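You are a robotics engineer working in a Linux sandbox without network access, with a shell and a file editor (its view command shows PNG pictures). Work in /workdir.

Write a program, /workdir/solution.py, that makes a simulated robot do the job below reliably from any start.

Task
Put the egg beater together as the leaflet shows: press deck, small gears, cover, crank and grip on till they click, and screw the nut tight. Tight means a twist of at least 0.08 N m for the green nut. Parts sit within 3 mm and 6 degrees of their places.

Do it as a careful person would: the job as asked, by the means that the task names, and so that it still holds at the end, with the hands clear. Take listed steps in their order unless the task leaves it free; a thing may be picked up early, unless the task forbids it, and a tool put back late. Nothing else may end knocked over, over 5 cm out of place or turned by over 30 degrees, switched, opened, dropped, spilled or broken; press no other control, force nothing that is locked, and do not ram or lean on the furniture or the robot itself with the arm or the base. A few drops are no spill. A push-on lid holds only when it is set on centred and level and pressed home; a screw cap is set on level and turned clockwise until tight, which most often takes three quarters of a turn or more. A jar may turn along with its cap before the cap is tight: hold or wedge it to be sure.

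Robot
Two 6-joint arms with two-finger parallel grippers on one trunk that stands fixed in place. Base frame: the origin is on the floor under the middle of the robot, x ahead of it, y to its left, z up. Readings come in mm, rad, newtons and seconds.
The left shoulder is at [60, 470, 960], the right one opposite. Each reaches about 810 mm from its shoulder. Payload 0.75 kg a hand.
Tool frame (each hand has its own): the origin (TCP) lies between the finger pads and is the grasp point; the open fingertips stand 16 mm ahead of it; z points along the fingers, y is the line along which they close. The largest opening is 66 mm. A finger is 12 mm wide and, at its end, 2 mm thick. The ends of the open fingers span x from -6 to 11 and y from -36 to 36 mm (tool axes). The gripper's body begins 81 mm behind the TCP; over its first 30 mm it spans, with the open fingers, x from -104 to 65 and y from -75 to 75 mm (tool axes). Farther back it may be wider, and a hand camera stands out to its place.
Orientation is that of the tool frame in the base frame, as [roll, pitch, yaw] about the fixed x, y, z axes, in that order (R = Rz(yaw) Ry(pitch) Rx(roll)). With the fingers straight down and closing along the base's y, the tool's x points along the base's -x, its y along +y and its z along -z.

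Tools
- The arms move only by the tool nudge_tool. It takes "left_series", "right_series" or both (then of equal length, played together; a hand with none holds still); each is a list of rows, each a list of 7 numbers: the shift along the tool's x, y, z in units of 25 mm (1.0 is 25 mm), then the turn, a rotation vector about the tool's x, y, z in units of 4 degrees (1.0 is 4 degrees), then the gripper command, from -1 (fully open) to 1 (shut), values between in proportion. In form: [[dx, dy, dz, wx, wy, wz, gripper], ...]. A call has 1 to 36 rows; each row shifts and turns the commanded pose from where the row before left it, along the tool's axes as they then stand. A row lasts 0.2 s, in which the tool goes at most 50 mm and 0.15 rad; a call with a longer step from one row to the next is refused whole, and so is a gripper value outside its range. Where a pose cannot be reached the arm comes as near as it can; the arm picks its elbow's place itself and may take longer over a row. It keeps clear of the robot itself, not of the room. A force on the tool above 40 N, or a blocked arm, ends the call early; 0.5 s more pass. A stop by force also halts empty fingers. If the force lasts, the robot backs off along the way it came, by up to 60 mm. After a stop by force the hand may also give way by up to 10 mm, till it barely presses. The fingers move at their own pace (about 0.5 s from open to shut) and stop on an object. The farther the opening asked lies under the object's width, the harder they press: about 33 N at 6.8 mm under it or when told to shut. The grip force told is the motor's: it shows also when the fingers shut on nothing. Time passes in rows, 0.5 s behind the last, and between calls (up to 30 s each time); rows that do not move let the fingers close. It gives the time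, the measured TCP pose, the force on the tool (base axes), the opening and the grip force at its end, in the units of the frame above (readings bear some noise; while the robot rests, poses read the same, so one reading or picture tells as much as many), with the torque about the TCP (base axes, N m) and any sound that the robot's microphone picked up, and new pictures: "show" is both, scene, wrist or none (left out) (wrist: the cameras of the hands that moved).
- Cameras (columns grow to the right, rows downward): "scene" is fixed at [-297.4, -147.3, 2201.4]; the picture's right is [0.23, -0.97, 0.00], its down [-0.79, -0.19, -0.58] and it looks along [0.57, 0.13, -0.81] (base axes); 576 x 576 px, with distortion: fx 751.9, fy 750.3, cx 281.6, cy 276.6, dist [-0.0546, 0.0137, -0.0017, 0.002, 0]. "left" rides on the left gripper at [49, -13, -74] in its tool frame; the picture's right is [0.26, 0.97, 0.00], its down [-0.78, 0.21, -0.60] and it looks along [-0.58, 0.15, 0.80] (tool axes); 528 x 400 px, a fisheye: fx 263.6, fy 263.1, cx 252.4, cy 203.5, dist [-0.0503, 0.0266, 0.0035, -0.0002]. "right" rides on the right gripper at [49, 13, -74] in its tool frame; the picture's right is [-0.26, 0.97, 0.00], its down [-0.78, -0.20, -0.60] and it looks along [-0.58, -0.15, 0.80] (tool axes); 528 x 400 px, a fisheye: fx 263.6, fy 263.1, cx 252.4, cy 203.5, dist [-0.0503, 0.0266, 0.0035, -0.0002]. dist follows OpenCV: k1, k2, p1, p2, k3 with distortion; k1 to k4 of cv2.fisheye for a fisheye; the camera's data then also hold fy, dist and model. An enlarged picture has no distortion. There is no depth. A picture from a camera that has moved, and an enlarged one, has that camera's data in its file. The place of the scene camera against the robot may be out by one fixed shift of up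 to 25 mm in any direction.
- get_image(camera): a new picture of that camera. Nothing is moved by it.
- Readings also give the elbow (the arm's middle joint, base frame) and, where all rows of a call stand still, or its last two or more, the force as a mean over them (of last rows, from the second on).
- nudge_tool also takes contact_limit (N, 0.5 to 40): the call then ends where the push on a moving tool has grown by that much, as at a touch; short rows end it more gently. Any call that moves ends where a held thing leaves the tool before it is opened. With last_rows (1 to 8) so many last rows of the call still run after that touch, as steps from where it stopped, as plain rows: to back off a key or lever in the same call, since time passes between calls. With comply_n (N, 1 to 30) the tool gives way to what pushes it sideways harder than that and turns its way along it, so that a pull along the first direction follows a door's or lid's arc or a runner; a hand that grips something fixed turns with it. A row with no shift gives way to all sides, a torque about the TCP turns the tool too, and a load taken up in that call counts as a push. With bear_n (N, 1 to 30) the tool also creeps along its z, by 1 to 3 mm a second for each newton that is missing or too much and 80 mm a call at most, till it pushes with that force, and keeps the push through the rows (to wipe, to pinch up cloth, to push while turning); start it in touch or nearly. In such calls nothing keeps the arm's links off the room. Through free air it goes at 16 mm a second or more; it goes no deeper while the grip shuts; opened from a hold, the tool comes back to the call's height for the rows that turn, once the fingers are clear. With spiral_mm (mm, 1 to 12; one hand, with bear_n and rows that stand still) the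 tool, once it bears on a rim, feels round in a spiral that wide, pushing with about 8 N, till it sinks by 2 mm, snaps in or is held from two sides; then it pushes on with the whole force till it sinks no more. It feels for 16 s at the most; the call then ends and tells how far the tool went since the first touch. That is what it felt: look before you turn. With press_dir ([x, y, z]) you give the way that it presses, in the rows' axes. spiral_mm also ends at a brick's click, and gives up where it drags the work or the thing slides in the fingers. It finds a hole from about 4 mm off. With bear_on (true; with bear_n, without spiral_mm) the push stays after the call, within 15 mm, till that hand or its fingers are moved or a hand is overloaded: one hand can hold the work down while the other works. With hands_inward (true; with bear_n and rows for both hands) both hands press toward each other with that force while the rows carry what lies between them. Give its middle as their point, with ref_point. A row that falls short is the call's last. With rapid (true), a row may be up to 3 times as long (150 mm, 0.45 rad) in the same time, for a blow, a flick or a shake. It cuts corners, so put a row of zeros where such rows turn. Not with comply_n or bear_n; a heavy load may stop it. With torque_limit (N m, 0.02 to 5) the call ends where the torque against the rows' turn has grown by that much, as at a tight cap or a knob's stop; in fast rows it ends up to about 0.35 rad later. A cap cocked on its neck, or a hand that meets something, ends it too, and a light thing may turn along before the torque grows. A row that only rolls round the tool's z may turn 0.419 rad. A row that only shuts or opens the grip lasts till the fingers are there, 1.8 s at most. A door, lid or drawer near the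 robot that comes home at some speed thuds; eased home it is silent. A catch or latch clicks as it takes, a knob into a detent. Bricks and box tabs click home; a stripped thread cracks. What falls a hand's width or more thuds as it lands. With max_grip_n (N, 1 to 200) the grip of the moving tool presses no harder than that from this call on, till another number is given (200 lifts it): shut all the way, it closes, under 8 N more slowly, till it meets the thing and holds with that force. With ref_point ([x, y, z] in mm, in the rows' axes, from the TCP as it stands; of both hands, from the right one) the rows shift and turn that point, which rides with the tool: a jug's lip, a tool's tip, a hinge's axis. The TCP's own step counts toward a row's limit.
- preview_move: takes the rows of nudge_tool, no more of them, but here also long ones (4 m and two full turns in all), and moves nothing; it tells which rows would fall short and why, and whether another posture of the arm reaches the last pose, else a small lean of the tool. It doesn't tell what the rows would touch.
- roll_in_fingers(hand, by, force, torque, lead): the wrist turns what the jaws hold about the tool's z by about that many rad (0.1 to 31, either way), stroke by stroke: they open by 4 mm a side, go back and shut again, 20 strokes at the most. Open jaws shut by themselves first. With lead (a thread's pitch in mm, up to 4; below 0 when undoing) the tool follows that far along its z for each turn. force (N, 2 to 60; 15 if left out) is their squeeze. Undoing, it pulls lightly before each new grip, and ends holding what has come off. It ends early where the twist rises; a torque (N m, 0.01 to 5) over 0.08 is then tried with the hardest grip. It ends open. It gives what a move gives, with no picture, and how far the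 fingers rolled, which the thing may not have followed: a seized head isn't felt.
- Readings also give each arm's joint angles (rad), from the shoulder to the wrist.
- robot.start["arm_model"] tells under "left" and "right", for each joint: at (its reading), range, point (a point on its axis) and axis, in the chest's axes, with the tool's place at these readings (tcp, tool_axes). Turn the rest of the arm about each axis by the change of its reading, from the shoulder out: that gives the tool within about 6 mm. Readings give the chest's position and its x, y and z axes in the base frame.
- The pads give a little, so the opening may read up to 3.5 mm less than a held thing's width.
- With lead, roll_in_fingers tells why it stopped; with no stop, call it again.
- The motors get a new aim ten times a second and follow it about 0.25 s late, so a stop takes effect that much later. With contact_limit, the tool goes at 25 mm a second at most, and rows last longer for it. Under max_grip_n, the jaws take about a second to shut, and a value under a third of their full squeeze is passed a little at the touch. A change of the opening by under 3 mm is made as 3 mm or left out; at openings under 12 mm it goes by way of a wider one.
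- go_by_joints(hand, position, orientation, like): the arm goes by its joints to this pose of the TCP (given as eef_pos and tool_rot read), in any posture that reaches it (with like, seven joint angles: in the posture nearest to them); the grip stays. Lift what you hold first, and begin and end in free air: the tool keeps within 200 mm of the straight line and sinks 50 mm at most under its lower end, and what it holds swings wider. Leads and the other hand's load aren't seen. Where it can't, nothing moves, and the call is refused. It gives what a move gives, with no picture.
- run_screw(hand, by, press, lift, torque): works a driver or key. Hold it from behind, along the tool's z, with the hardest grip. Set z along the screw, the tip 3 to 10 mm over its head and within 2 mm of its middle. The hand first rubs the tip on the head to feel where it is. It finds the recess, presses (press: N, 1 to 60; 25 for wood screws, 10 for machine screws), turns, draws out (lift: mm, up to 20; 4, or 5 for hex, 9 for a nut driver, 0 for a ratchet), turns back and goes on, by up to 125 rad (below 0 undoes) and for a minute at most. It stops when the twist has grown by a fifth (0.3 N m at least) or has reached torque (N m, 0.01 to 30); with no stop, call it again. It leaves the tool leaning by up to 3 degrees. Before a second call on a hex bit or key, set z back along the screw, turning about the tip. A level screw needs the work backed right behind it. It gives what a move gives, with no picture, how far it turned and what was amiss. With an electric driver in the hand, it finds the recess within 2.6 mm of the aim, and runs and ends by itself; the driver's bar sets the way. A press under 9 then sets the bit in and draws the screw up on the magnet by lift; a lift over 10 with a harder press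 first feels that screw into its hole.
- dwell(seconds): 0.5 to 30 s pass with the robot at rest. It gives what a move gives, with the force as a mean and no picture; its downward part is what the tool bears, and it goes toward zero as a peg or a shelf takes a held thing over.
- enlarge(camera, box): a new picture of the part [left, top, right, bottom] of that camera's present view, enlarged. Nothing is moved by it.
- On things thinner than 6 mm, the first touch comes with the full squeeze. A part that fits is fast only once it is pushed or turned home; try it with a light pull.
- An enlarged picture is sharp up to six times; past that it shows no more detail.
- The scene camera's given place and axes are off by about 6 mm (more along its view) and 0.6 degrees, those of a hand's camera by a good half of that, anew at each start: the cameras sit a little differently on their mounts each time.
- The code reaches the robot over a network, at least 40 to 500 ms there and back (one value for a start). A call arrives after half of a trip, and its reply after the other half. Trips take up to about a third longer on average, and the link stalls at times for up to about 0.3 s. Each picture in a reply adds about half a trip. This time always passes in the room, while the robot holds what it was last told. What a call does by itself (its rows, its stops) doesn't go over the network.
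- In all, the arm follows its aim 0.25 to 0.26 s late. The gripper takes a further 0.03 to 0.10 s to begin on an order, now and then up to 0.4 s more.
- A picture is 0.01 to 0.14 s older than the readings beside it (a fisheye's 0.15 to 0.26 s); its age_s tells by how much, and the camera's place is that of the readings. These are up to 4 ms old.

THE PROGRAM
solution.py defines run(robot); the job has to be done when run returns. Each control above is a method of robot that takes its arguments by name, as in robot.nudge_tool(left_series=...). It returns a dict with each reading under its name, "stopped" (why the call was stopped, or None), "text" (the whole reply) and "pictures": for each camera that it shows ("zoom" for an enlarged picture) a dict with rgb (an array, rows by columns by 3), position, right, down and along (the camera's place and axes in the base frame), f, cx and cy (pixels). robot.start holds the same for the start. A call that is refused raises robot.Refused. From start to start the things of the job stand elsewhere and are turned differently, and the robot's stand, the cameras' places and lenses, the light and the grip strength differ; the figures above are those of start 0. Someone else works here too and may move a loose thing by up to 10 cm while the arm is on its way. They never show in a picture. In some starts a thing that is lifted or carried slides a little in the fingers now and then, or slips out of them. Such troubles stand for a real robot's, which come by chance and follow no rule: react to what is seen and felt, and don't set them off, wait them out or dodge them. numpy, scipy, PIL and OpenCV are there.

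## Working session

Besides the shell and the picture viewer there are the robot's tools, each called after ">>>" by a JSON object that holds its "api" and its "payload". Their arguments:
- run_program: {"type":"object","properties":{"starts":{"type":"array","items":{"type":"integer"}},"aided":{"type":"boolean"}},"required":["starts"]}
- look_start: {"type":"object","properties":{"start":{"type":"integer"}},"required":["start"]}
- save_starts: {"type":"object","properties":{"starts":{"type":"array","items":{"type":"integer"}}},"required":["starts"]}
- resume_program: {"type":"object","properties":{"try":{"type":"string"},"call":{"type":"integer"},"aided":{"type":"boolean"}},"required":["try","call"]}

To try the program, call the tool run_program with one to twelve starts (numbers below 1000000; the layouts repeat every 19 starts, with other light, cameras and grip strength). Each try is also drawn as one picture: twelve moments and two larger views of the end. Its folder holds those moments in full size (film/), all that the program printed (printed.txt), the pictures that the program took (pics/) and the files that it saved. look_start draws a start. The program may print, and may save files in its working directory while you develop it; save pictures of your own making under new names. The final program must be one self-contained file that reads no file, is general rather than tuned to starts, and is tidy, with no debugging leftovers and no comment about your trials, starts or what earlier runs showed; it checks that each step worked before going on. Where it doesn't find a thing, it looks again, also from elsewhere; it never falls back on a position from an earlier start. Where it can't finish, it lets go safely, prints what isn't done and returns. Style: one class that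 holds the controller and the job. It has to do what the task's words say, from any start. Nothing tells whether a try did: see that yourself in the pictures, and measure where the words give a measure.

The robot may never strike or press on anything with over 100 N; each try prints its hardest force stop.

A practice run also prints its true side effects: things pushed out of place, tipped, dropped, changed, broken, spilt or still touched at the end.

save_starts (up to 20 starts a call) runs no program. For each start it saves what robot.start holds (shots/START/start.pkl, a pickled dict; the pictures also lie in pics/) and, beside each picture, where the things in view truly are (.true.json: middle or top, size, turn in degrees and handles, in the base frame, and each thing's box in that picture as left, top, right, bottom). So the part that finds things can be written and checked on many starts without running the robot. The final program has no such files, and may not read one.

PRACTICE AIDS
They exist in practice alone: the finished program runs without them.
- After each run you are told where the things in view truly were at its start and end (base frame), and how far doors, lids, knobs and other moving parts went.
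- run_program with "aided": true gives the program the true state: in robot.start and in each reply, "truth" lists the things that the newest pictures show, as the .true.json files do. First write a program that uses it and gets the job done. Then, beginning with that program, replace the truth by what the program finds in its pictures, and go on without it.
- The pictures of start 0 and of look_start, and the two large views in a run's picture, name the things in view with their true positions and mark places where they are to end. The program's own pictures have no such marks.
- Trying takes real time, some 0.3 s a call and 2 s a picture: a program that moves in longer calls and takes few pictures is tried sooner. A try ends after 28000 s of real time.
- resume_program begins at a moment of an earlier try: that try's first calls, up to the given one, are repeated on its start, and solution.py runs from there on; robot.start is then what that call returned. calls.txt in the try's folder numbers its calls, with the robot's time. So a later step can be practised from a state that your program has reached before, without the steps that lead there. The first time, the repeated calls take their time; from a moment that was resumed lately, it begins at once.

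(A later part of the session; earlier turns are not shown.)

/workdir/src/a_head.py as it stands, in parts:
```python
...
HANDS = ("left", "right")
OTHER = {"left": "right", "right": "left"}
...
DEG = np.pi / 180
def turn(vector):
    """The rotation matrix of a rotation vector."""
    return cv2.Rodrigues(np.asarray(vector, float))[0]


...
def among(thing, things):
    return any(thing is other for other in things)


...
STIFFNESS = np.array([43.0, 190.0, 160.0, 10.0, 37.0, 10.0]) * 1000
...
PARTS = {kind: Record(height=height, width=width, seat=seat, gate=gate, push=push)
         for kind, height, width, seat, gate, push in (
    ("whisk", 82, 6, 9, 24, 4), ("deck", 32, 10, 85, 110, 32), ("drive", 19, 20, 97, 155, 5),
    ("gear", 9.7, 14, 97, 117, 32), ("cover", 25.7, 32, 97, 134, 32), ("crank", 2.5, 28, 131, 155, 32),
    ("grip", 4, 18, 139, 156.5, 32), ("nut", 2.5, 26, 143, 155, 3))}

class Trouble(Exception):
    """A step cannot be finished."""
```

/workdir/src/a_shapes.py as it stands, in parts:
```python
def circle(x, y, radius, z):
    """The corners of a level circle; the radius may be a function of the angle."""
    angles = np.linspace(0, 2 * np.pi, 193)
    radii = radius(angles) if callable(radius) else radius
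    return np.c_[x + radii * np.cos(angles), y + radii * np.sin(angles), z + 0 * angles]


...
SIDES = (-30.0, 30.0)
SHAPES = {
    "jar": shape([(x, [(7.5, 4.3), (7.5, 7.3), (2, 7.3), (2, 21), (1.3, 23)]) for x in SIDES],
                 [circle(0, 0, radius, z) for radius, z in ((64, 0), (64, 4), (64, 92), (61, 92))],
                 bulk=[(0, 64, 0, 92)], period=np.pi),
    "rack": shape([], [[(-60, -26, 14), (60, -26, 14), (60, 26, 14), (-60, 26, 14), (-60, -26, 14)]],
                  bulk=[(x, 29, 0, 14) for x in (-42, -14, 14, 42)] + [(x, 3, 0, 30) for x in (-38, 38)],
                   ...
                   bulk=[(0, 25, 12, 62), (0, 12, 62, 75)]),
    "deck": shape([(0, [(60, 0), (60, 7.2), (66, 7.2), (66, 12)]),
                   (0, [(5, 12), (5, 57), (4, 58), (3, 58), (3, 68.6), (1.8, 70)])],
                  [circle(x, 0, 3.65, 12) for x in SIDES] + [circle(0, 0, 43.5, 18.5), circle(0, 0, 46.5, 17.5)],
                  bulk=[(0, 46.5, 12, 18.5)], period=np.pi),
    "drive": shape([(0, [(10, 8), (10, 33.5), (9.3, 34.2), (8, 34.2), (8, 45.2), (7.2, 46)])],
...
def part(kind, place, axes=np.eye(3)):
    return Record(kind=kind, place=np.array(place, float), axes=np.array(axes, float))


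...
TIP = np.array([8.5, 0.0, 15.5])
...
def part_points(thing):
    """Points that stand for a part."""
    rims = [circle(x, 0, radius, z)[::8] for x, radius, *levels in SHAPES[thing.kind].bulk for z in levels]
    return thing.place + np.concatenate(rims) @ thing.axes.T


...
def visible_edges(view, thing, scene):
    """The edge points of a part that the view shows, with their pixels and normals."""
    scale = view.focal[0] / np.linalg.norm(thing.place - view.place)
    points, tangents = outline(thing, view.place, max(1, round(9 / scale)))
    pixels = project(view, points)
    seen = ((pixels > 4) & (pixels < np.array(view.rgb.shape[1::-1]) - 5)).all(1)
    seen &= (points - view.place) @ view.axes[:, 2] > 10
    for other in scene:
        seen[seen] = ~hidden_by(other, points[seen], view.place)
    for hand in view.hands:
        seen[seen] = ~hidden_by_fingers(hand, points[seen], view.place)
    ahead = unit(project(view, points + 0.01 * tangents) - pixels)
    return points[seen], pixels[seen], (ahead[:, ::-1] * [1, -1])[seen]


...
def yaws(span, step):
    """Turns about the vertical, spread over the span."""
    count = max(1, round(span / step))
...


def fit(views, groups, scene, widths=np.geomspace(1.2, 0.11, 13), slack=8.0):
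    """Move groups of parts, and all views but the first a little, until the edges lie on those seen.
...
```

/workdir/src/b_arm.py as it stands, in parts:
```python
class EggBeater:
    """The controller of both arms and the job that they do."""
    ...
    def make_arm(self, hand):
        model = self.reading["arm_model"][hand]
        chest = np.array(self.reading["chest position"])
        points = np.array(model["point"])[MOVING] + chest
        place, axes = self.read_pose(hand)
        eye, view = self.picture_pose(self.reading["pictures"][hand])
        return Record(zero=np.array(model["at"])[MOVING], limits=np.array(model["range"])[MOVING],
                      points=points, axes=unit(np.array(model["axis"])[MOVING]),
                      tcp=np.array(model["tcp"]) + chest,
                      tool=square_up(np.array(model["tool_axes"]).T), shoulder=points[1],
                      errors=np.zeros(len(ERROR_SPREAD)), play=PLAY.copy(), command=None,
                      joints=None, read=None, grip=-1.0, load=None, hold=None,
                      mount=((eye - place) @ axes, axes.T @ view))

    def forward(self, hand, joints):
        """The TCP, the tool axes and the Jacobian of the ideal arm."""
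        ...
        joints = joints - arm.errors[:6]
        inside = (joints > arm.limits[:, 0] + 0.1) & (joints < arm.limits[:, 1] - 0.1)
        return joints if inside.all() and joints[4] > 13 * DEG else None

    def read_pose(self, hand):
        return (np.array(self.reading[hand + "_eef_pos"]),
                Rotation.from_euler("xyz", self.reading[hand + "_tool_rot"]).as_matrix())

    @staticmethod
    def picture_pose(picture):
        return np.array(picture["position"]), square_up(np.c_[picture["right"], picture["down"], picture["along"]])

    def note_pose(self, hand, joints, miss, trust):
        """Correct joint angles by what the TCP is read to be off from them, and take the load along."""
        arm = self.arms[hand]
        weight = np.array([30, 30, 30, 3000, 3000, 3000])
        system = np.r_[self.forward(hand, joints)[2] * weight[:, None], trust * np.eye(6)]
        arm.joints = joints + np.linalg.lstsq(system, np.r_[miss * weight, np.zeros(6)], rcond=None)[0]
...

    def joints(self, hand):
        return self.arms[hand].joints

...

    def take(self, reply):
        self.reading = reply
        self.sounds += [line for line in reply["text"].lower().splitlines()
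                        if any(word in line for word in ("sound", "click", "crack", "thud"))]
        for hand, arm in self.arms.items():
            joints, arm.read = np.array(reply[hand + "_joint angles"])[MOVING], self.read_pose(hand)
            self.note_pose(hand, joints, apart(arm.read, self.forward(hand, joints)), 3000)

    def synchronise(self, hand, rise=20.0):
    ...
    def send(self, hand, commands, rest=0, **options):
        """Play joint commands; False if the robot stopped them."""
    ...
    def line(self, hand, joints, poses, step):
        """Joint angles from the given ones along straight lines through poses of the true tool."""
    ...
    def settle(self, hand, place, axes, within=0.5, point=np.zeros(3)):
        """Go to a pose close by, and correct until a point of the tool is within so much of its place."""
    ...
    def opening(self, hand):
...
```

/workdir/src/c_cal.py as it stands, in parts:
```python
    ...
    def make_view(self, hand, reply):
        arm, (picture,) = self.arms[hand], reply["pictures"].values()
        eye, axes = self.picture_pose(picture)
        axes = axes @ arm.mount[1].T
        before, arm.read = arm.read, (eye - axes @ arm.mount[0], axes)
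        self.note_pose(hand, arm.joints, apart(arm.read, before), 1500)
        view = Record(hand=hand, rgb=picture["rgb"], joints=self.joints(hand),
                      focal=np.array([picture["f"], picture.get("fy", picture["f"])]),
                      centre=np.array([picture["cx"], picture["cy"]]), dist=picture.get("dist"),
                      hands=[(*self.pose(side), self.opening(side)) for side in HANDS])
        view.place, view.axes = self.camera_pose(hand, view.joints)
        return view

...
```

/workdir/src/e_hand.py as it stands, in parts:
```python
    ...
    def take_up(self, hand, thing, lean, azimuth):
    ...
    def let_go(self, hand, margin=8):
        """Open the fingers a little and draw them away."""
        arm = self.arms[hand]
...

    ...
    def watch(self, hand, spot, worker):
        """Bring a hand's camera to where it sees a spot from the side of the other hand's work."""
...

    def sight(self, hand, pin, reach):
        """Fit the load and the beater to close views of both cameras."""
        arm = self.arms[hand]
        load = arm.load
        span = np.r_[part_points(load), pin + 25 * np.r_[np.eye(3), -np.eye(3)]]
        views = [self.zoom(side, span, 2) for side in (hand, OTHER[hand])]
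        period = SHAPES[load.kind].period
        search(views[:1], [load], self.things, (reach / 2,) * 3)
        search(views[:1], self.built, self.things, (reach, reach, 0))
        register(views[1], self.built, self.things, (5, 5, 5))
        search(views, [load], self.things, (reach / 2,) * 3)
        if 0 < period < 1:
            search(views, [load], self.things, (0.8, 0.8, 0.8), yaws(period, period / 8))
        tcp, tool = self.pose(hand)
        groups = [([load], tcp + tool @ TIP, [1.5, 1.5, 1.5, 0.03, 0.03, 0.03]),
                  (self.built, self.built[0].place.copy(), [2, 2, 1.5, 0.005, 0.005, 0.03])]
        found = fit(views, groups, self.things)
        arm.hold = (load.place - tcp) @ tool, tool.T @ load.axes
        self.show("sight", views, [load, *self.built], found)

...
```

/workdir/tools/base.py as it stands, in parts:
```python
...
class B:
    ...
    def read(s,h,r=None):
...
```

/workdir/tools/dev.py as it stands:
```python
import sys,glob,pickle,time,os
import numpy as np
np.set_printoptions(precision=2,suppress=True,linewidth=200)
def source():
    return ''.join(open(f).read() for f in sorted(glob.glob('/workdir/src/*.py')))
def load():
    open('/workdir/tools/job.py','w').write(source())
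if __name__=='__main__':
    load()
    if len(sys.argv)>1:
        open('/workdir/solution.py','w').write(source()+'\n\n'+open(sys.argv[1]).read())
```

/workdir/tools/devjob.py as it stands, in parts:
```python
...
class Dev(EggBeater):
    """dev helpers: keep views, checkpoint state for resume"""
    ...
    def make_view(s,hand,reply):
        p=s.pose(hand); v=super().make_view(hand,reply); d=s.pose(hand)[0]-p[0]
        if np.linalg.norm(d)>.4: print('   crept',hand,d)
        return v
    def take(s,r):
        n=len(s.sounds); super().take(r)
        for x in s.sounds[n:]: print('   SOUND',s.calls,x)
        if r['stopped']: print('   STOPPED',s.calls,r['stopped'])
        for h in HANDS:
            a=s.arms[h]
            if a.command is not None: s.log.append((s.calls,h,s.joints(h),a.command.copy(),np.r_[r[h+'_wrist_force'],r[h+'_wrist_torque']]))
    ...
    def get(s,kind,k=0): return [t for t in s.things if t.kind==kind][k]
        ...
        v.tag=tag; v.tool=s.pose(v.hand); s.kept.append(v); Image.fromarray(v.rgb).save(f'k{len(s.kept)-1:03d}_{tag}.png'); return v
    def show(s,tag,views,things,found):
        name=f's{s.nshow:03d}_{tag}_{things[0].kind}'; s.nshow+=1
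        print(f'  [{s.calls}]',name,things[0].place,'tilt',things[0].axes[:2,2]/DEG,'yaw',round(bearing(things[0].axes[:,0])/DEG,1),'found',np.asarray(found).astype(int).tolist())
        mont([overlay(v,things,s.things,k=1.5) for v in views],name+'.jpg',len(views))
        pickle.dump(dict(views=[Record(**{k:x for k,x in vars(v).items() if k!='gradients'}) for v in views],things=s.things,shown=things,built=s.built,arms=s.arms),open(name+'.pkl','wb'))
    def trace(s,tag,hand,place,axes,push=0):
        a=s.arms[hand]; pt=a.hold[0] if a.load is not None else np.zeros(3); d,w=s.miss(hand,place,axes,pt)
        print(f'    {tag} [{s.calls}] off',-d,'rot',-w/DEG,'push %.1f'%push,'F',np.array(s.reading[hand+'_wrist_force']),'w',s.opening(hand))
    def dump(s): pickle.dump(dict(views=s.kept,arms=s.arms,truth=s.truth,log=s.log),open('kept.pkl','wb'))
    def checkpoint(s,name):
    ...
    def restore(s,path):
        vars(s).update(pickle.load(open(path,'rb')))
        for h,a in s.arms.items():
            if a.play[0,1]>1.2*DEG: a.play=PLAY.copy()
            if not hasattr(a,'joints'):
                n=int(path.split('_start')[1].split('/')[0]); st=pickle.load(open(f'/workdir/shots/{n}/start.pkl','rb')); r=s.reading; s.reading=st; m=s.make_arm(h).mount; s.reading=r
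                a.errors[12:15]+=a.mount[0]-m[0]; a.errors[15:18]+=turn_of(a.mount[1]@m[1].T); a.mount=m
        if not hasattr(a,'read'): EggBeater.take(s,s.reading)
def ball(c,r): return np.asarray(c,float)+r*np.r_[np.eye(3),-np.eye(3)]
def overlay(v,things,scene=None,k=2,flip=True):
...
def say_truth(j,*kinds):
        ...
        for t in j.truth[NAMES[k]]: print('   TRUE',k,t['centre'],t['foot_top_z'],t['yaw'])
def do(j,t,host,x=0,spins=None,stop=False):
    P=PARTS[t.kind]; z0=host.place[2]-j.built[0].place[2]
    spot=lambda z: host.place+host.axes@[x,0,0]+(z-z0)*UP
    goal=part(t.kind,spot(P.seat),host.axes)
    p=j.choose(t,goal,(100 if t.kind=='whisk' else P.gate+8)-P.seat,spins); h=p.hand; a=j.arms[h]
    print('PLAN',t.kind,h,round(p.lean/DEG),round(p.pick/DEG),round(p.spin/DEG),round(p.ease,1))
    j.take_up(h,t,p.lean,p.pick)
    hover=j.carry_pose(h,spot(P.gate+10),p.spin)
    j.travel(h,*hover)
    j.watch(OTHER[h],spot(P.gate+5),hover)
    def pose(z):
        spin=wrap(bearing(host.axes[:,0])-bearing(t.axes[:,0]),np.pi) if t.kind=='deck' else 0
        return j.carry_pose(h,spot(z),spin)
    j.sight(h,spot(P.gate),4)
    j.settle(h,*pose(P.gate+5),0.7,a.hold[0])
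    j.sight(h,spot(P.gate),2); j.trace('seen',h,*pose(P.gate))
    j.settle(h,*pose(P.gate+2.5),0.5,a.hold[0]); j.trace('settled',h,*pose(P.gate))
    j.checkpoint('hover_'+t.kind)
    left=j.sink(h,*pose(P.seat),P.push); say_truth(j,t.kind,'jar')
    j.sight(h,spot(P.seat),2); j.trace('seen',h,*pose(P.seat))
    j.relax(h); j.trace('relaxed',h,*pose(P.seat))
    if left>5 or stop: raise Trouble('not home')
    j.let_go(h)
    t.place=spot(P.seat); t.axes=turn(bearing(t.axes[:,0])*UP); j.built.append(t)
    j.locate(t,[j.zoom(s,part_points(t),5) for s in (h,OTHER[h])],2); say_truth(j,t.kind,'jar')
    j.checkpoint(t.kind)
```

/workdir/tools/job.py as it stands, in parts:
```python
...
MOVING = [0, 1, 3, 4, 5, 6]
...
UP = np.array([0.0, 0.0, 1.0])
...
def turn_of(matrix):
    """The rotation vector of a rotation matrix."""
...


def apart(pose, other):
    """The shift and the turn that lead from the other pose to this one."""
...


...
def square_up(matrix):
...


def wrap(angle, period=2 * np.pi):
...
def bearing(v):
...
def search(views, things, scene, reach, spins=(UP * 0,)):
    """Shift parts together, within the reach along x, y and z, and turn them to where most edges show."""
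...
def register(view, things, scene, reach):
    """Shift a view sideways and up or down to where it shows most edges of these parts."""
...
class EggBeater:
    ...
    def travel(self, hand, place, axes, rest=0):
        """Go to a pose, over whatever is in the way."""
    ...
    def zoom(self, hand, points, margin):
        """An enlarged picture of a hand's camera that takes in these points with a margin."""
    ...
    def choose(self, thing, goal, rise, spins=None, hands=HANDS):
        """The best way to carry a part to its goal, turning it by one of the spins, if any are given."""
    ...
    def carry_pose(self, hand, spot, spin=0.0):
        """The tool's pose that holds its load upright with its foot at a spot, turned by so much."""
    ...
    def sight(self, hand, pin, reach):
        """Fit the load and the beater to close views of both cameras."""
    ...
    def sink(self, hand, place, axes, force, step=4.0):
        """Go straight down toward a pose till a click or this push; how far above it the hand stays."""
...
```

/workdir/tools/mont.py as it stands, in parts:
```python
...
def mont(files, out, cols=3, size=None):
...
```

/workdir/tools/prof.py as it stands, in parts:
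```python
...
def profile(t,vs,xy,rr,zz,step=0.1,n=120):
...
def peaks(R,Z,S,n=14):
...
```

```bash
cd /workdir; python3 - <<'E'
import sys; sys.path.insert(0,'/workdir/tools'); from sub import sub
s=open('src/b_arm.py').read()
a=s.index('    @staticmethod\n    def picture_pose('); b=s.index('    def joints(')
s=s[:a]+s[b:]
open('src/b_arm.py','w').write(s)
sub('b_arm.py','''        eye, view = self.picture_pose(self.reading["pictures"][hand])
''','''        picture = self.reading["pictures"][hand]
        view = square_up(np.c_[picture["right"], picture["down"], picture["along"]])
''')
sub('b_arm.py','joints=None, read=None, grip','joints=None, grip')
sub('b_arm.py','mount=((eye - place) @ axes','mount=((picture["position"] - place) @ axes')
sub('b_arm.py','''            joints, arm.read = np.array(reply[hand + "_joint angles"])[MOVING], self.read_pose(hand)
            self.note_pose(hand, joints, apart(arm.read, self.forward(hand, joints)), 3000)
''','''            joints = np.array(reply[hand + "_joint angles"])[MOVING]
            *pose, jacobian = self.forward(hand, joints)
            miss = apart(self.read_pose(hand), pose) * weight
            system = np.r_[jacobian * weight[:, None], np.eye(6)]
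            arm.joints = joints + np.linalg.lstsq(system, np.r_[miss, np.zeros(6)], rcond=None)[0]
            if arm.load is not None:
                tcp, tool = self.pose(hand)
                arm.load.place, arm.load.axes = tcp + tool @ arm.hold[0], tool @ arm.hold[1]
''')
sub('b_arm.py','''    def take(self, reply):
        self.reading = reply
''','''    def take(self, reply):
        """Note a reply's sounds and its joint angles, refined by the finer reading of the TCP."""
        self.reading = reply
        weight = np.array([0.01, 0.01, 0.01, 1, 1, 1])
''')
sub('c_cal.py','''        arm, (picture,) = self.arms[hand], reply["pictures"].values()
        eye, axes = self.picture_pose(picture)
        axes = axes @ arm.mount[1].T
        before, arm.read = arm.read, (eye - axes @ arm.mount[0], axes)
        self.note_pose(hand, arm.joints, apart(arm.read, before), 1500)
''','''        (picture,) = reply["pictures"].values()
''')
sub('/workdir/tools/devjob.py','''        p=s.pose(hand); v=super().make_view(hand,reply); d=s.pose(hand)[0]-p[0]
        if np.linalg.norm(d)>.4: print('   crept',hand,d)
''','''        v=super().make_view(hand,reply); (p,)=reply['pictures'].values(); v.given=(p['position'],np.c_[p['right'],p['down'],p['along']],*s.read_pose(hand))
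''')
sub('/workdir/tools/devjob.py','''        if not hasattr(a,'read'): EggBeater.take(s,s.reading)''','''        n=len(s.sounds); EggBeater.take(s,s.reading); del s.sounds[n:]''')
sub('/workdir/tools/devjob.py','''        if r['stopped']: print''','''        if getattr(s,'verbose',0): print('     TEXT',[l for l in r['text'].splitlines() if not l.startswith(('left_','right_','chest','clock'))])
        if r['stopped']: print''')
E
python3 tools/dev.py
cat > solution.py <<'E'
import sys; sys.path.insert(0,'/workdir/tools')
from devjob import *
def run(robot):
    j=Dev(robot); j.restore('/workdir/runs/014_start0/cp_hover_deck.pkl')
    try:
        jar=j.get('jar'); t=j.get('deck'); h='left'; a=j.arms[h]
        spot=lambda z: jar.place+z*UP
        pose=lambda z: j.carry_pose(h,spot(z),wrap(bearing(jar.axes[:,0])-bearing(t.axes[:,0]),np.pi))
        j.sight(h,spot(110),2)
        j.settle(h,*pose(113),0.5,a.hold[0])
        j.verbose=1
        j.sink(h,*pose(85),14); say_truth(j,'deck','jar')
        j.verbose=0
        j.sight(h,spot(85),2)
        j.checkpoint('pressed')
    except Exception: traceback.print_exc(file=sys.stdout)
    finally: j.dump()
E
```

```text
(no output)
```

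>>> {"api": "resume_program", "payload": {"try": "014_start0", "call": 157, "aided": true}}

```text
start 0: the program ran to its end; ended at 239 s after 24 calls; force stops 0; side effects: eb deck is still touched; picture: runs/015_start0/film.png
truly, at the start (base frame, mm): beating jar middle [547.0, 24.0, 946.0], turned 88.0 degrees; beater whisk middle [410.0, 231.0, 968.0], turned -108.0 degrees; beater whisk middle [387.0, 159.0, 968.0], turned -108.0 degrees; drive gear middle [561.0, -337.0, 923.0], turned -117.0 degrees; gear deck middle [546.0, 201.0, 936.0], turned -73.0 degrees; small gear middle [403.0, -264.0, 909.0], turned 11.0 degrees; small gear middle [468.0, -128.0, 909.0], turned -37.0 degrees; gear cover middle [568.0, -190.0, 916.0], turned -111.0 degrees; crank arm middle [406.0, 19.0, 913.0], turned -123.0 degrees; crank grip middle [499.0, -287.0, 910.0], turned -55.0 degrees; green nut middle [393.0, -164.0, 908.0], turned -50.0 degrees; whisk rack middle [398.0, 195.0, 914.0], turned -108.0 degrees; oven mode dial middle [319.0, -30.0, 796.0], turned to 0.0 degrees (shut 0.0, open 270.0); leaflet middle [592.0, 474.0, 1033.0], turned -22.0 degrees; oven temperature dial middle [319.0, -370.0, 796.0], turned to 0.0 degrees (shut 0.0, open 260.0)
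truly, at the end (base frame, mm): beating jar middle [546.0, 25.0, 947.0], turned 88.0 degrees; beater whisk middle [545.0, -5.0, 964.0], turned -118.0 degrees; beater whisk middle [547.0, 55.0, 964.0], turned -99.0 degrees; drive gear middle [561.0, -337.0, 923.0], turned -117.0 degrees; gear deck middle [545.0, 26.0, 1021.0], turned -90.0 degrees; small gear middle [403.0, -264.0, 909.0], turned 11.0 degrees; small gear middle [468.0, -128.0, 909.0], turned -37.0 degrees; gear cover middle [568.0, -190.0, 916.0], turned -111.0 degrees; crank arm middle [406.0, 19.0, 913.0], turned -123.0 degrees; crank grip middle [499.0, -287.0, 910.0], turned -55.0 degrees; green nut middle [393.0, -164.0, 908.0], turned -50.0 degrees; whisk rack middle [398.0, 196.0, 914.0], turned -107.0 degrees; front left burner cap middle [775.0, 140.0, 924.0], turned -90.0 degrees; front left burner crown middle [775.0, 140.0, 915.0], turned -90.0 degrees; front middle burner cap middle [775.0, -150.0, 924.0], turned -90.0 degrees; front middle burner crown middle [775.0, -150.0, 915.0], turned -90.0 degrees
truly, parts that move: oven mode dial turns from 0 (shut) to 270 (open) degrees: 0 at the start, 0 to 0 on the way, 0 at the end; oven temperature dial turns from 0 (shut) to 260 (open) degrees: 0 at the start, 0 to 0 on the way, 0 at the end
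, -2.793]"]
    sink [167] off [ 0.38  0.05 13.04] rot [-0.17 -0.24  0.13] push 0.0 F [ 7.3 -7.2  1.3] w 8.5
     TEXT ["left joints allow a turn about the tool's z of: [3.142, -2.793]"]
    sink [168] off [ 0.07 -0.12  9.12] rot [-0.07 -0.08  0.06] push 0.0 F [ 1.7 -1.3  1.6] w 8.5
     TEXT ["left joints allow a turn about the tool's z of: [3.142, -2.793]"]
    sink [169] off [-0.07 -1.04  5.41] rot [-0.2  -0.18 -0.06] push 0.0 F [ 2.5 -2.5  1.9] w 8.5
     TEXT ["left joints allow a turn about the tool's z of: [3.142, -2.793]"]
    sink [170] off [ 0.49 -1.66  2.9 ] rot [-0.65 -0.21  0.39] push 0.0 F [ 2.4 -3.1  5.5] w 8.5
     TEXT ["left joints allow a turn about the tool's z of: [3.142, -2.793]"]
    sink [171] off [ 0.48 -1.45  2.81] rot [-0.39 -0.31 -0.16] push 0.0 F [-1.9  1.1  4.9] w 8.5
     TEXT ["left joints allow a turn about the tool's z of: [3.142, -2.793]"]
    sink [172] off [ 0.33 -1.33  2.85] rot [-0.35 -0.26 -0.09] push 1.5 F [-3.3  1.1  2.1] w 8.5
     TEXT ["left joints allow a turn about the tool's z of: [3.142, -2.793]"]
    sink [173] off [ 0.18 -1.29  2.86] rot [-0.35 -0.21  0.1 ] push 3.0 F [-1.3 -0.6  4.9] w 8.5
     TEXT ["left joints allow a turn about the tool's z of: [3.142, -2.793]"]
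    sink [174] off [-0.12 -1.14  2.6 ] rot [-0.14 -0.1  -0.03] push 4.5 F [ 0.5 -0.7  6.5] w 8.5
     TEXT ["left joints allow a turn about the tool's z of: [3.142, -2.793]"]
    sink [175] off [-2.61  0.85  3.59] rot [ 0.14  0.22 -0.11] push 6.3 F [ 10.7 -10.3   6.6] w 8.5
     TEXT ["left joints allow a turn about the tool's z of: [3.142, -2.793]"]
    sink [176] off [-2.39  0.56  2.94] rot [ 0.08  0.27 -0.06] push 8.8 F [ 2.  -4.2 11.2] w 8.5
     TEXT ["left joints allow a turn about the tool's z of: [3.142, -2.793]"]
    sink [177] off [-1.96  0.24  2.55] rot [ 0.07  0.3  -0.03] push 8.8 F [-0.5 -2.2 12.2] w 8.5
     TEXT ["left joints allow a turn about the tool's z of: [3.142, -2.793]", 'heard: snap']
    sink [178] off [-2.05  0.13  2.26] rot [0.09 0.31 0.  ] push 12.3 F [ 8.6 -8.9 18.8] w 8.5
     TEXT ["left joints allow a turn about the tool's z of: [3.142, -2.793]"]
    sink [179] off [-1.94  0.33  2.08] rot [ 0.28  0.19 -0.04] push 14.0 F [  9.3 -11.4  25.6] w 8.5
   TRUE deck [546.0, 26.0, 1021.0] [983.0, 1058.0] -90.0
   TRUE jar [546.0, 25.0, 947.0] [900.0, 994.0] 88.0
  [181] s015_sight_deck [547.36  32.71 989.24] tilt [ 0.83 -0.66] yaw -91.4 found [[[130, 462], [283, 875]], [[19, 45], [157, 353]]]
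CHECKPOINT pressed call 181
```

```bash
cd /workdir; cat > /tmp/a.py <<'E'
import sys,json; sys.path.insert(0,'/workdir/tools')
from devjob import *
j=Dev.__new__(Dev); j.restore('/workdir/runs/014_start0/cp_deck.pkl')
L=sum([pickle.load(open(f'/workdir/runs/{r}/kept.pkl','rb'))['log'] for r in ('013_start0','014_start0','015_start0')],[])
X=[];Y=[];A=[]
for c,h,q,cmd,w in L:
    if h!='left' or np.abs(q-cmd).max()<1e-9: continue
    J=j.forward(h,q)[2]; X.append(cmd-q); Y.append(-J.T@(w*[1,1,1,1000,1000,1000])); A.append(-J[2])
X,Y,A=map(np.array,(X,Y,A))
for i in range(6):
    M=np.c_[X[:,i],A[:,i],np.ones(len(X))]; co=np.linalg.lstsq(M,Y[:,i],rcond=None)[0]
    inv=np.linalg.lstsq(np.c_[Y[:,i],A[:,i],np.ones(len(X))],X[:,i],rcond=None)[0]
    print(i,'K',co[0]/1000,1/inv[0]/1000,co[1:],'res',np.std(Y[:,i]-M@co),'range',np.ptp(X[:,i])/DEG)
import glob
for f in sorted(glob.glob('/workdir/runs/015_start0/s0*.pkl')):
    for v in pickle.load(open(f,'rb'))['views']:
        e,R,t,T=v.given; m=j.arms[v.hand].mount; print(v.hand,(e-t)@T-m[0],e-t-T@m[0],turn_of(T.T@R@m[1].T)/DEG)
E
python3 /tmp/a.py
```

```text
0 K 115.0592784942572 324.5657367783773 [ 0.   65.09] res 445.8123436750347 range 0.7136293362200218
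1 K 95.64679977521514 190.03231578514826 [    8.21 -2168.38] res 2589.4872388460626 range 6.59562561009438
2 K 194.3774940647651 321.4452023123173 [   20.83 -7865.18] res 2018.43792834927 range 4.256896344822997
3 K 2.6162836608041973 79.05140812001922 [-1.34 10.09] res 106.77463747262178 range 3.9046612489182184
4 K 62.257104198703324 248.4191483617271 [  3.11 138.18] res 1260.4942835844017 range 3.613229402960896
5 K 0.5289335926422423 50.07878268308257 [3767.93  -34.27] res 42.46081839214868 range 4.211371346236703
left [-2.27 -0.93 -0.24] [ 0.63 -1.33  1.98] [-0.   -0.54 -0.11]
right [ 0.92 -0.11 -0.07] [-0.29 -0.65 -0.6 ] [-0.01  0.06  0.03]
left [-0.   -0.82 -0.94] [-1.02 -0.2   0.68] [ 0.08 -0.09  0.12]
right [ 1.08  0.07 -0.53] [-0.7  -0.91 -0.39] [-0.02  0.1  -0.02]
```

```bash
cd /workdir; cat tools/prof.py; python3 - <<'E'
import json,glob
T=json.load(open('/workdir/shots/0/pics/000_scene.true.json'))
for t in (T if isinstance(T,list) else T['things'])[:12]: print({k:v for k,v in t.items() if k in('name','size','foot_top_z')})
E
```

```text
import sys; sys.path.insert(0,'/workdir/tools')
from meas import *
from scipy.ndimage import maximum_filter
def profile(t,vs,xy,rr,zz,step=0.1,n=120):
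    R,Z=np.meshgrid(np.arange(*rr,step),np.arange(*zz,step))
    S=np.zeros((len(vs),)+R.shape)
    for k,v in enumerate(vs):
        for a in np.linspace(0,2*np.pi,n,endpoint=False):
            o=heading(a); tg=t.axes@heading(a+np.pi/2)
            P=t.place+(np.r_[xy,0]+R[...,None]*o+Z[...,None]*UP)@t.axes.T
            px=project(v,P); al=unit(project(v,P+0.01*tg)-px); nx,ny=al[...,1:2],-al[...,0:1]
            bx,by=(sample(im,px) for im in contrast(v,1))
            s=np.sqrt(np.maximum(((bx*nx+by*ny)**2).sum(2)-6*((by*nx-bx*ny)**2).sum(2),0)); S[k]+=s/(s+.35)/n
    return R,Z,S
def peaks(R,Z,S,n=14):
    M=S.mean(0); pk=np.argwhere((M==maximum_filter(M,7))); pk=pk[np.argsort(-M[tuple(pk.T)])][:n]
    for i,j in pk: print(f'    r {R[i,j]:.1f} z {Z[i,j]:.1f}  {M[i,j]:.2f}',S[:,i,j])
    im=cv2.applyColorMap((M[::-1]/M.max()*255).astype(np.uint8),cv2.COLORMAP_INFERNO)[...,::-1]
    return np.ascontiguousarray(im)
if __name__=='__main__':
    ims=[]
    for kind,xy,rr,zz in eval(sys.argv[1]):
        t,vs=start(kind)
        search(vs,[t],[t],(7,7,0)); sp=[3,3,0.5,0,0,.1] if kind!='grip' else [3,3,1,.05,.05,.2]
        if kind=='whisk': sp=[3,3,.5,.02,.02,0]
        f=fit(vs,[([t],t.place.copy(),sp)],[t],widths=(2,1.5,1.5,1,1,.8,.5,.3,.2,.2),slack=3)
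        print(kind,xy,t.place,t.axes[:,2]); ims.append(peaks(*profile(t,vs,xy,rr,zz)))
    mont(ims,'v/a.png',3,600)
{'name': 'beating jar', 'size': [128.0, 128.0, 92.0], 'foot_top_z': [900.0, 992.0]}
{'name': 'beater whisk', 'size': [49.0, 45.0, 108.0], 'foot_top_z': [914.0, 1022.0]}
{'name': 'beater whisk', 'size': [49.0, 45.0, 108.0], 'foot_top_z': [914.0, 1022.0]}
{'name': 'drive gear', 'size': [39.0, 39.0, 46.0], 'foot_top_z': [900.0, 946.0]}
{'name': 'gear deck', 'size': [132.0, 132.0, 72.0], 'foot_top_z': [900.0, 971.0]}
{'name': 'small gear', 'size': [19.0, 19.0, 18.0], 'foot_top_z': [900.0, 918.0]}
{'name': 'small gear', 'size': [19.0, 19.0, 18.0], 'foot_top_z': [900.0, 918.0]}
{'name': 'gear cover', 'size': [102.0, 102.0, 33.0], 'foot_top_z': [900.0, 933.0]}
{'name': 'crank arm', 'size': [74.0, 28.0, 27.0], 'foot_top_z': [900.0, 927.0]}
{'name': 'crank grip', 'size': [21.0, 21.0, 30.0], 'foot_top_z': [896.0, 923.0]}
{'name': 'green nut', 'size': [26.0, 26.0, 16.0], 'foot_top_z': [900.0, 916.0]}
{'name': 'whisk rack', 'size': [120.0, 52.0, 28.0], 'foot_top_z': [900.0, 928.0]}
```

```bash
cd /workdir; cat > /tmp/d.py <<'E'
import sys; sys.path.insert(0,'/workdir/tools')
from devjob import *
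src=open('/workdir/tools/prof.py').read(); exec(src[src.index('from scipy'):src.index("if __name__")])
D=pickle.load(open('/workdir/runs/014_start0/s015_locate_deck.pkl','rb')); V=D['views']; T=D['things']; deck=D['shown'][0]; jar=D['built'][0]
search(V[:1],[deck],T,(5,5,0)); register(V[1],[deck],T,(5,5,5))
for _ in range(2): f=fit(V,[([deck],deck.place.copy(),[3,3,3,.003,.003,.05])],T)
print(deck.place,deck.axes[:,2],f)
W=[b for b in D['built'] if b.kind=='whisk']
for w,x in zip(W,(30,-30)):
    w.place=deck.place+deck.axes@[x,0,-76.5]; w.axes=np.eye(3); f=fit(V,[([w],w.place+100*UP,[1,1,2,.003,.003,0])],T,slack=0); print('whisk',(w.place-deck.place)@deck.axes,f.tolist())
ims=[peaks(*profile(deck,V,(0,0),(38,70),(0,25)),n=12),peaks(*profile(deck,V,(0,0),(0.5,8),(8,75)),n=8)]
ims.append(cv2.resize(overlay(V[0],[deck]+W,T),(700,700))); ims.append(cv2.resize(overlay(V[1],[deck]+W,T),(700,700)))
mont(ims[2:],'/tmp/o.jpg',2,700)
E
python3 /tmp/d.py
```

```text
[548.9   33.26 986.5 ] [-0.  0.  1.] [[[365. 446.]
  [690. 949.]]]
whisk [ 30.36  -1.4  -76.06] [[[11.0, 20.0], [69.0, 113.0]]]
whisk [-29.9    0.88 -76.03] [[[18.0, 22.0], [23.0, 42.0]]]
    r 65.9 z 12.2  0.62 [0.49 0.75]
    r 43.4 z 18.5  0.57 [0.55 0.6 ]
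    r 45.6 z 16.8  0.44 [0.35 0.54]
    r 46.4 z 17.0  0.44 [0.36 0.51]
    r 68.8 z 10.0  0.36 [0.32 0.41]
    r 39.9 z 14.4  0.32 [0.27 0.37]
    r 40.6 z 13.9  0.32 [0.25 0.38]
    r 40.9 z 20.9  0.31 [0.35 0.26]
    r 45.2 z 10.6  0.30 [0.23 0.36]
    r 46.2 z 10.4  0.29 [0.25 0.33]
    r 40.0 z 21.4  0.29 [0.31 0.26]
    r 39.4 z 21.8  0.28 [0.31 0.25]
    r 1.5 z 70.5  0.41 [0.33 0.49]
    r 6.8 z 72.2  0.31 [0.43 0.18]
    r 4.2 z 59.3  0.28 [0.29 0.28]
    r 0.5 z 57.9  0.28 [0.11 0.44]
    r 0.5 z 56.7  0.26 [0.13 0.4 ]
    r 4.2 z 71.2  0.24 [0.35 0.14]
    r 2.9 z 58.6  0.24 [0.18 0.3 ]
    r 1.7 z 58.8  0.24 [0.19 0.29]
```

```bash
cd /workdir; python3 - <<'E'
import sys; sys.path.insert(0,'/workdir/tools'); from sub import sub
sub('a_shapes.py','''[(0, [(60, 0), (60, 7.2), (66, 7.2), (66, 12)]),
                   (0, [(5, 12), (5, 57), (4, 58), (3, 58), (3, 68.6), (1.8, 70)])],
                  [circle(x, 0, 3.65, 12) for x in SIDES] + [circle(0, 0, 43.5, 18.5), circle(0, 0, 46.5, 17.5)],
                  bulk=[(0, 46.5, 12, 18.5)], period=np.pi),''','''[(0, [(60, 0), (60, 8), (66, 8), (66, 13)]),
                   (0, [(5, 13), (5, 58.3), (4, 59.5), (3, 59.5), (3, 69.8), (1.7, 71.4)])],
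                  [circle(x, 0, 3.65, 13) for x in SIDES] + [circle(0, 0, 43.4, 19.4), circle(0, 0, 46.4, 18)],
                  bulk=[(0, 46.4, 13, 19.4)], period=np.pi),''')
sub('a_head.py','''("deck", 32, 10, 85, 110, 32), ("drive", 19, 20, 97, 155, 5)''','''("deck", 33, 10, 84, 109, 28), ("drive", 19, 20, 97, 155.5, 4)''')
sub('a_head.py','''("gear", 9.7, 14, 97, 117, 32), ("cover", 25.7, 32, 97, 134, 32), ("crank", 2.5, 28, 131, 155, 32),
    ("grip", 4, 18, 139, 156.5, 32), ("nut", 2.5, 26, 143, 155, 3))}''','''("gear", 9.7, 14, 97, 117, 28), ("cover", 25.7, 32, 97, 134, 28), ("crank", 2.5, 28, 131, 155.5, 28),
    ("grip", 4, 18, 139, 158, 28), ("nut", 2.5, 26, 143, 155.5, 3))}''')
sub('b_arm.py','''        self.sounds += [line for line in reply["text"].lower().splitlines()
                        if any(word in line for word in ("sound", "click", "crack", "thud"))]
''','''        self.sounds += [line for line in reply["text"].splitlines() if line.startswith("heard")]
''')
s=open('src/e_hand.py').read()
a=s.index('    def sight('); b=s.index('    def show(')
s=s[:a]+'''    def sight(self, hand, host, pin, reach):
        """Fit the load and the beater to close views of both cameras."""
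        arm = self.arms[hand]
        load = arm.load
        span = np.r_[part_points(load), pin + 25 * np.r_[np.eye(3), -np.eye(3)]]
        views = [self.zoom(side, span, 2) for side in (hand, OTHER[hand])]
        period = SHAPES[load.kind].period
        search(views[:1], [load], self.things, (reach / 2,) * 3)
        search(views[:1], self.built, self.things, (reach, reach, 0))
        register(views[1], self.built, self.things, (5, 5, 5))
        search(views, [load], self.things, (reach / 2,) * 3)
        if 0 < period < 1:
            search(views, [load], self.things, (0.8, 0.8, 0.8), yaws(period, period / 8))
        tcp, tool = self.pose(hand)
        loose = [host] * (host.kind in ("whisk", "crank"))
        rigid = [thing for thing in self.built if not among(thing, loose)]
        groups = [([load], tcp + tool @ TIP, [1.5, 1.5, 1.5, 0.03, 0.03, 0.03]),
                  (rigid, pin, [2, 2, 1.5, 0.005, 0.005, 0.03])]
        groups += [(loose, pin, [1.5, 1.5, 0.5, 0.003, 0.003, 0.03])] * len(loose)
        found = fit(views, groups, self.things)
        arm.hold = (load.place - tcp) @ tool, tool.T @ load.axes
        self.show("sight", views, [load, *self.built], found)

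    def sink(self, hand, place, axes, force, step=4.0):
        """Go straight down toward a pose till a click or this push; how far above it the hand stays."""
        push, heard = 0.0, len(self.sounds)
        height = self.pose(hand)[0][2]
        while len(self.sounds) == heard and height > place[2] - 6:
            now = self.joints(hand)
            depth = 0.5 if push else np.clip(height - place[2], 1.5, step)
            joints = self.line(hand, now, [(np.r_[place[:2], height - depth], axes)], 99)[-1]
            lags = self.lags(hand, joints)
            lag = np.where([0, 1, 1, 0, 0, 0], lags[1], lags.mean(0)) if push else np.where(joints < now, *lags)
            self.send(hand, [joints - lag - push * self.forward(hand, now)[2][2] / STIFFNESS])
            before, height = height, self.pose(hand)[0][2]
            self.trace("sink", hand, place, axes, push)
            if before - height > 2.5:
                push = 0.0
            elif push or before - height < 0.5:
                if push >= force:
                    break
                push = min(force, push + max(1.5, 0.25 * push))
        return height - place[2]

    def relax(self, hand):
        """Stop pushing."""
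        now = self.joints(hand)
        self.send(hand, [now - self.lags(hand, now).mean(0)])

'''+s[b:]
open('src/e_hand.py','w').write(s)
sub('a_shapes.py','''    return Record(kind=kind, place=np.array(place, float), axes=np.array(axes, float))''','''    return Record(kind=kind, place=np.array(place, float), axes=np.array(axes, float), covered=False)''')
sub('a_shapes.py','''    seen &= (points - view.place) @ view.axes[:, 2] > 10
''','''    seen &= ((points - view.place) @ view.axes[:, 2] > 10) & (not thing.covered)
''')
s=open('tools/devjob.py').read()
s=s[:s.index('def do(j')]+'''def do(j,t,host,x=0,spins=None,stop=False,hands=HANDS):
    P=PARTS[t.kind]; z0=PARTS[host.kind].seat if host.kind!='jar' else 0
    spot=lambda z: host.place+host.axes@[x,0,z-z0]
    goal=part(t.kind,spot(P.seat),host.axes)
    p=j.choose(t,goal,(100 if t.kind=='whisk' else P.gate+8)-P.seat,spins,hands); h=p.hand; a=j.arms[h]
    print('PLAN',t.kind,h,round(p.lean/DEG),round(p.pick/DEG),round(p.spin/DEG),round(p.ease,1))
    j.take_up(h,t,p.lean,p.pick)
    hover=j.carry_pose(h,spot(P.gate+8),p.spin)
    j.travel(h,*hover)
    j.watch(OTHER[h],spot(P.gate-5),hover)
    def pose(z):
        spin=wrap(bearing(host.axes[:,0])-bearing(t.axes[:,0]),np.pi) if t.kind=='deck' else 0
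        return j.carry_pose(h,spot(z),spin)
    j.sight(h,host,spot(P.gate),4)
    j.settle(h,*pose(P.gate+5),0.7,a.hold[0])
    j.sight(h,host,spot(P.gate),2); j.trace('seen',h,*pose(P.gate))
    j.settle(h,*pose(P.gate+2.5),0.5,a.hold[0]); j.trace('settled',h,*pose(P.gate))
    j.checkpoint('hover_'+t.kind)
    left=j.sink(h,*pose(P.seat),P.push); say_truth(j,t.kind,'jar')
    j.relax(h); j.trace('relaxed',h,*pose(P.seat))
    j.sight(h,host,spot(P.seat),2); j.trace('seen',h,*pose(P.seat))
    if left>5 or stop: j.checkpoint('stuck'); raise Trouble('not home')
    j.let_go(h)
    t.place=spot(P.seat); t.axes=turn(bearing(t.axes[:,0])*UP); j.built.append(t)
    say_truth(j,t.kind,'jar')
    j.checkpoint(t.kind)
'''
s=s.replace('''        n=len(s.sounds); EggBeater.take(s,s.reading); del s.sounds[n:]''','''        for t in s.things: vars(t).setdefault('covered',False)
        if getattr(s,'raw',None) is not None and 'left_joint angles' in s.raw.start: s.reading=s.raw.start
        n=len(s.sounds); EggBeater.take(s,s.reading); del s.sounds[n:]''')
s=s.replace('''print(f'    {tag} [{s.calls}] off',-d,'rot',-w/DEG,'push %.1f'%push,'F',np.array(s.reading[hand+'_wrist_force']),'w',s.opening(hand))''','''print(f'  {tag}{s.calls}',fmt(-d),'r',fmt(-w/DEG),'P%.0f'%push,'F',fmt(s.reading[hand+'_wrist_force'],0))''')
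s=s.replace('def ball(','''def fmt(v,n=1): return ' '.join(f'{x:.{n}f}' for x in v)
def ball(''')
s=s.replace('''print(f'  [{s.calls}]',name,things[0].place,'tilt',things[0].axes[:2,2]/DEG,'yaw',round(bearing(things[0].axes[:,0])/DEG,1),'found',np.asarray(found).astype(int).tolist())''','''print(f'[{s.calls}]',name,fmt(things[0].place),'tilt',fmt(things[0].axes[:2,2]/DEG),'yaw',round(bearing(things[0].axes[:,0])/DEG,1),'found',' '.join('%d/%d'%tuple(x) for x in np.reshape(found,(-1,2))))''')
open('tools/devjob.py','w').write(s)
E
python3 tools/dev.py
cat > solution.py <<'E'
import sys; sys.path.insert(0,'/workdir/tools')
from devjob import *
def run(robot):
    j=Dev(robot); j.restore('/workdir/runs/014_start0/cp_deck.pkl')
    try:
        jar=j.get('jar'); d=j.get('deck'); jar.covered=True
        d.place=np.array([548.9,33.3,985.5]); d.axes=turn(-88*DEG*UP); jar.place=d.place-84*UP
        W=[j.get('whisk',k) for k in (0,1)]
        for w,x in zip(W,(30,-30)): w.place=d.place+d.axes@[x,0,-75]; w.axes=np.eye(3)
        do(j,j.get('drive'),d)
        do(j,j.get('gear',0),W[0])
        do(j,j.get('gear',1),W[1])
        do(j,j.get('cover'),d)
    except Exception: traceback.print_exc(file=sys.stdout)
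    finally: j.dump()
E
```

```text
(no output)
```

>>> {"api": "resume_program", "payload": {"try": "014_start0", "call": 181, "aided": true}}

```text
start 0: the program ran to its end; ended at 386 s after 101 calls; force stops 1, the hardest at 40 N; side effects: none; picture: runs/016_start0/film.png
truly, at the start (base frame, mm): beating jar middle [547.0, 24.0, 946.0], turned 88.0 degrees; beater whisk middle [410.0, 231.0, 968.0], turned -108.0 degrees; beater whisk middle [387.0, 159.0, 968.0], turned -108.0 degrees; drive gear middle [561.0, -337.0, 923.0], turned -117.0 degrees; gear deck middle [546.0, 201.0, 936.0], turned -73.0 degrees; small gear middle [403.0, -264.0, 909.0], turned 11.0 degrees; small gear middle [468.0, -128.0, 909.0], turned -37.0 degrees; gear cover middle [568.0, -190.0, 916.0], turned -111.0 degrees; crank arm middle [406.0, 19.0, 913.0], turned -123.0 degrees; crank grip middle [499.0, -287.0, 910.0], turned -55.0 degrees; green nut middle [393.0, -164.0, 908.0], turned -50.0 degrees; whisk rack middle [398.0, 195.0, 914.0], turned -108.0 degrees; oven mode dial middle [319.0, -30.0, 796.0], turned to 0.0 degrees (shut 0.0, open 270.0); leaflet middle [592.0, 474.0, 1033.0], turned -22.0 degrees; oven temperature dial middle [319.0, -370.0, 796.0], turned to 0.0 degrees (shut 0.0, open 260.0)
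truly, at the end (base frame, mm): beating jar middle [547.0, 24.0, 946.0], turned 89.0 degrees; beater whisk middle [548.0, -6.0, 963.0], turned -117.0 degrees; beater whisk middle [547.0, 54.0, 963.0], turned -98.0 degrees; drive gear middle [547.0, 24.0, 1021.0], turned -90.0 degrees; gear deck middle [547.0, 24.0, 1020.0], turned -87.0 degrees; small gear middle [548.0, -6.0, 1007.0], turned 26.0 degrees; small gear middle [468.0, -128.0, 909.0], turned -37.0 degrees; gear cover middle [568.0, -190.0, 916.0], turned -111.0 degrees; crank arm middle [406.0, 19.0, 913.0], turned -123.0 degrees; crank grip middle [499.0, -287.0, 910.0], turned -55.0 degrees; green nut middle [393.0, -164.0, 908.0], turned -50.0 degrees; whisk rack middle [398.0, 196.0, 914.0], turned -107.0 degrees; front middle burner cap middle [775.0, -150.0, 924.0], turned -90.0 degrees; front middle burner crown middle [775.0, -150.0, 915.0], turned -90.0 degrees; front left burner cap middle [775.0, 140.0, 924.0], turned -90.0 degrees; front left burner crown middle [775.0, 140.0, 915.0], turned -90.0 degrees
truly, parts that move: oven mode dial turns from 0 (shut) to 270 (open) degrees: 0 at the start, 0 to 0 on the way, 0 at the end; oven temperature dial turns from 0 (shut) to 260 (open) degrees: 0 at the start, 0 to 0 on the way, 0 at the end; back left burner knob turns from 0 (shut) to 180 (open) degrees: 0 at the start, 0 to 0 on the way, 0 at the end
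 642/732
took the gear: 12.2 wide
[253] s021_sight_gear 552.9 1.0 1021.2 tilt 0.2 0.2 yaw 33.2 found 467/552 243/322 688/1010 922/1271 26/58 28/51
[257] s022_sight_gear 550.6 0.0 1022.8 tilt 0.3 -0.1 yaw 33.3 found 454/550 309/416 708/1018 914/1242 30/64 30/58
  seen257 -0.4 -0.6 3.9 r 0.1 0.3 0.0 P0 F 8 7 2
  settled261 -0.1 0.5 2.8 r 0.1 -0.3 -0.0 P0 F 7 6 -0
CHECKPOINT hover_gear call 261
  sink262 0.5 -1.7 18.4 r 0.1 -0.0 -0.2 P0 F 0 1 2
  sink263 -0.2 -0.7 13.8 r 0.1 -0.1 -0.2 P0 F 2 1 2
  sink264 -0.3 -0.6 10.1 r 0.1 0.0 -0.1 P0 F 2 2 3
  sink265 -0.3 -0.1 5.7 r 0.1 -0.1 -0.1 P0 F 0 0 2
  sink266 0.8 -1.0 2.0 r -0.2 0.1 -0.1 P0 F -0 0 3
  sink267 0.2 0.0 1.7 r -0.1 -0.1 0.1 P0 F 6 5 -0
  sink268 -0.1 0.4 1.9 r 0.1 0.0 0.0 P2 F -3 -3 5
  sink269 0.1 -0.1 1.6 r -0.0 0.2 -0.1 P3 F -3 -3 9
  sink270 0.0 -0.3 1.7 r -0.0 0.1 0.1 P4 F 4 4 12
   SOUND 271 heard: snap
  sink271 -0.4 -0.7 0.6 r -0.3 0.2 -0.2 P6 F 5 5 15
   TRUE gear [548.0, -6.0, 1007.0] [998.0, 1016.0] 26.0
   TRUE gear [468.0, -128.0, 909.0] [900.0, 918.0] -37.0
   TRUE jar [547.0, 24.0, 946.0] [900.0, 992.0] 89.0
  relaxed272 -0.5 -0.4 0.6 r -0.1 0.3 0.0 P0 F 4 3 1
[274] s023_sight_gear 550.7 0.8 999.4 tilt 0.4 -0.3 yaw 33.4 found 335/544 188/240 381/584 1047/1320 6/9 0/0
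  seen274 0.0 0.6 1.3 r 0.3 0.4 0.0 P0 F 4 3 1
   TRUE gear [548.0, -6.0, 1007.0] [998.0, 1017.0] 26.0
   TRUE gear [468.0, -128.0, 909.0] [900.0, 918.0] -37.0
   TRUE jar [547.0, 24.0, 946.0] [900.0, 992.0] 89.0
CHECKPOINT gear call 276
PLAN gear left 55 -55 5 -1.7
[280] s024_locate_gear 466.2 -129.3 899.2 tilt 0.0 0.0 yaw -45.6 found 0/0
Traceback (most recent call last):
  File "solution.py", line 12, in run
    do(j,j.get('gear',1),W[1])
    ~~^^^^^^^^^^^^^^^^^^^^^^^^
  File "/workdir/tools/devjob.py", line 92, in do
    j.take_up(h,t,p.lean,p.pick)
    ~~~~~~~~~^^^^^^^^^^^^^^^^^^^
  File "/workdir/tools/job.py", line 1018, in take_up
    self.settle(hand, place + 3 * UP, axes, 1.0)
    ~~~~~~~~~~~^^^^^^^^^^^^^^^^^^^^^^^^^^^^^^^^^
  File "/workdir/tools/job.py", line 714, in settle
    self.move(hand, (place, axes))
    ~~~~~~~~~^^^^^^^^^^^^^^^^^^^^^
  File "/workdir/tools/job.py", line 692, in move
    self.follow(hand, self.line(hand, self.joints(hand), poses, step), rest)
                      ~~~~~~~~~^^^^^^^^^^^^^^^^^^^^^^^^^^^^^^^^^^^^^^
  File "/workdir/tools/job.py", line 685, in line
    raise Trouble(f"the {hand} hand cannot reach {np.round(goal)}")
job.Trouble: the left hand cannot reach [ 462. -124.  928.]
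```

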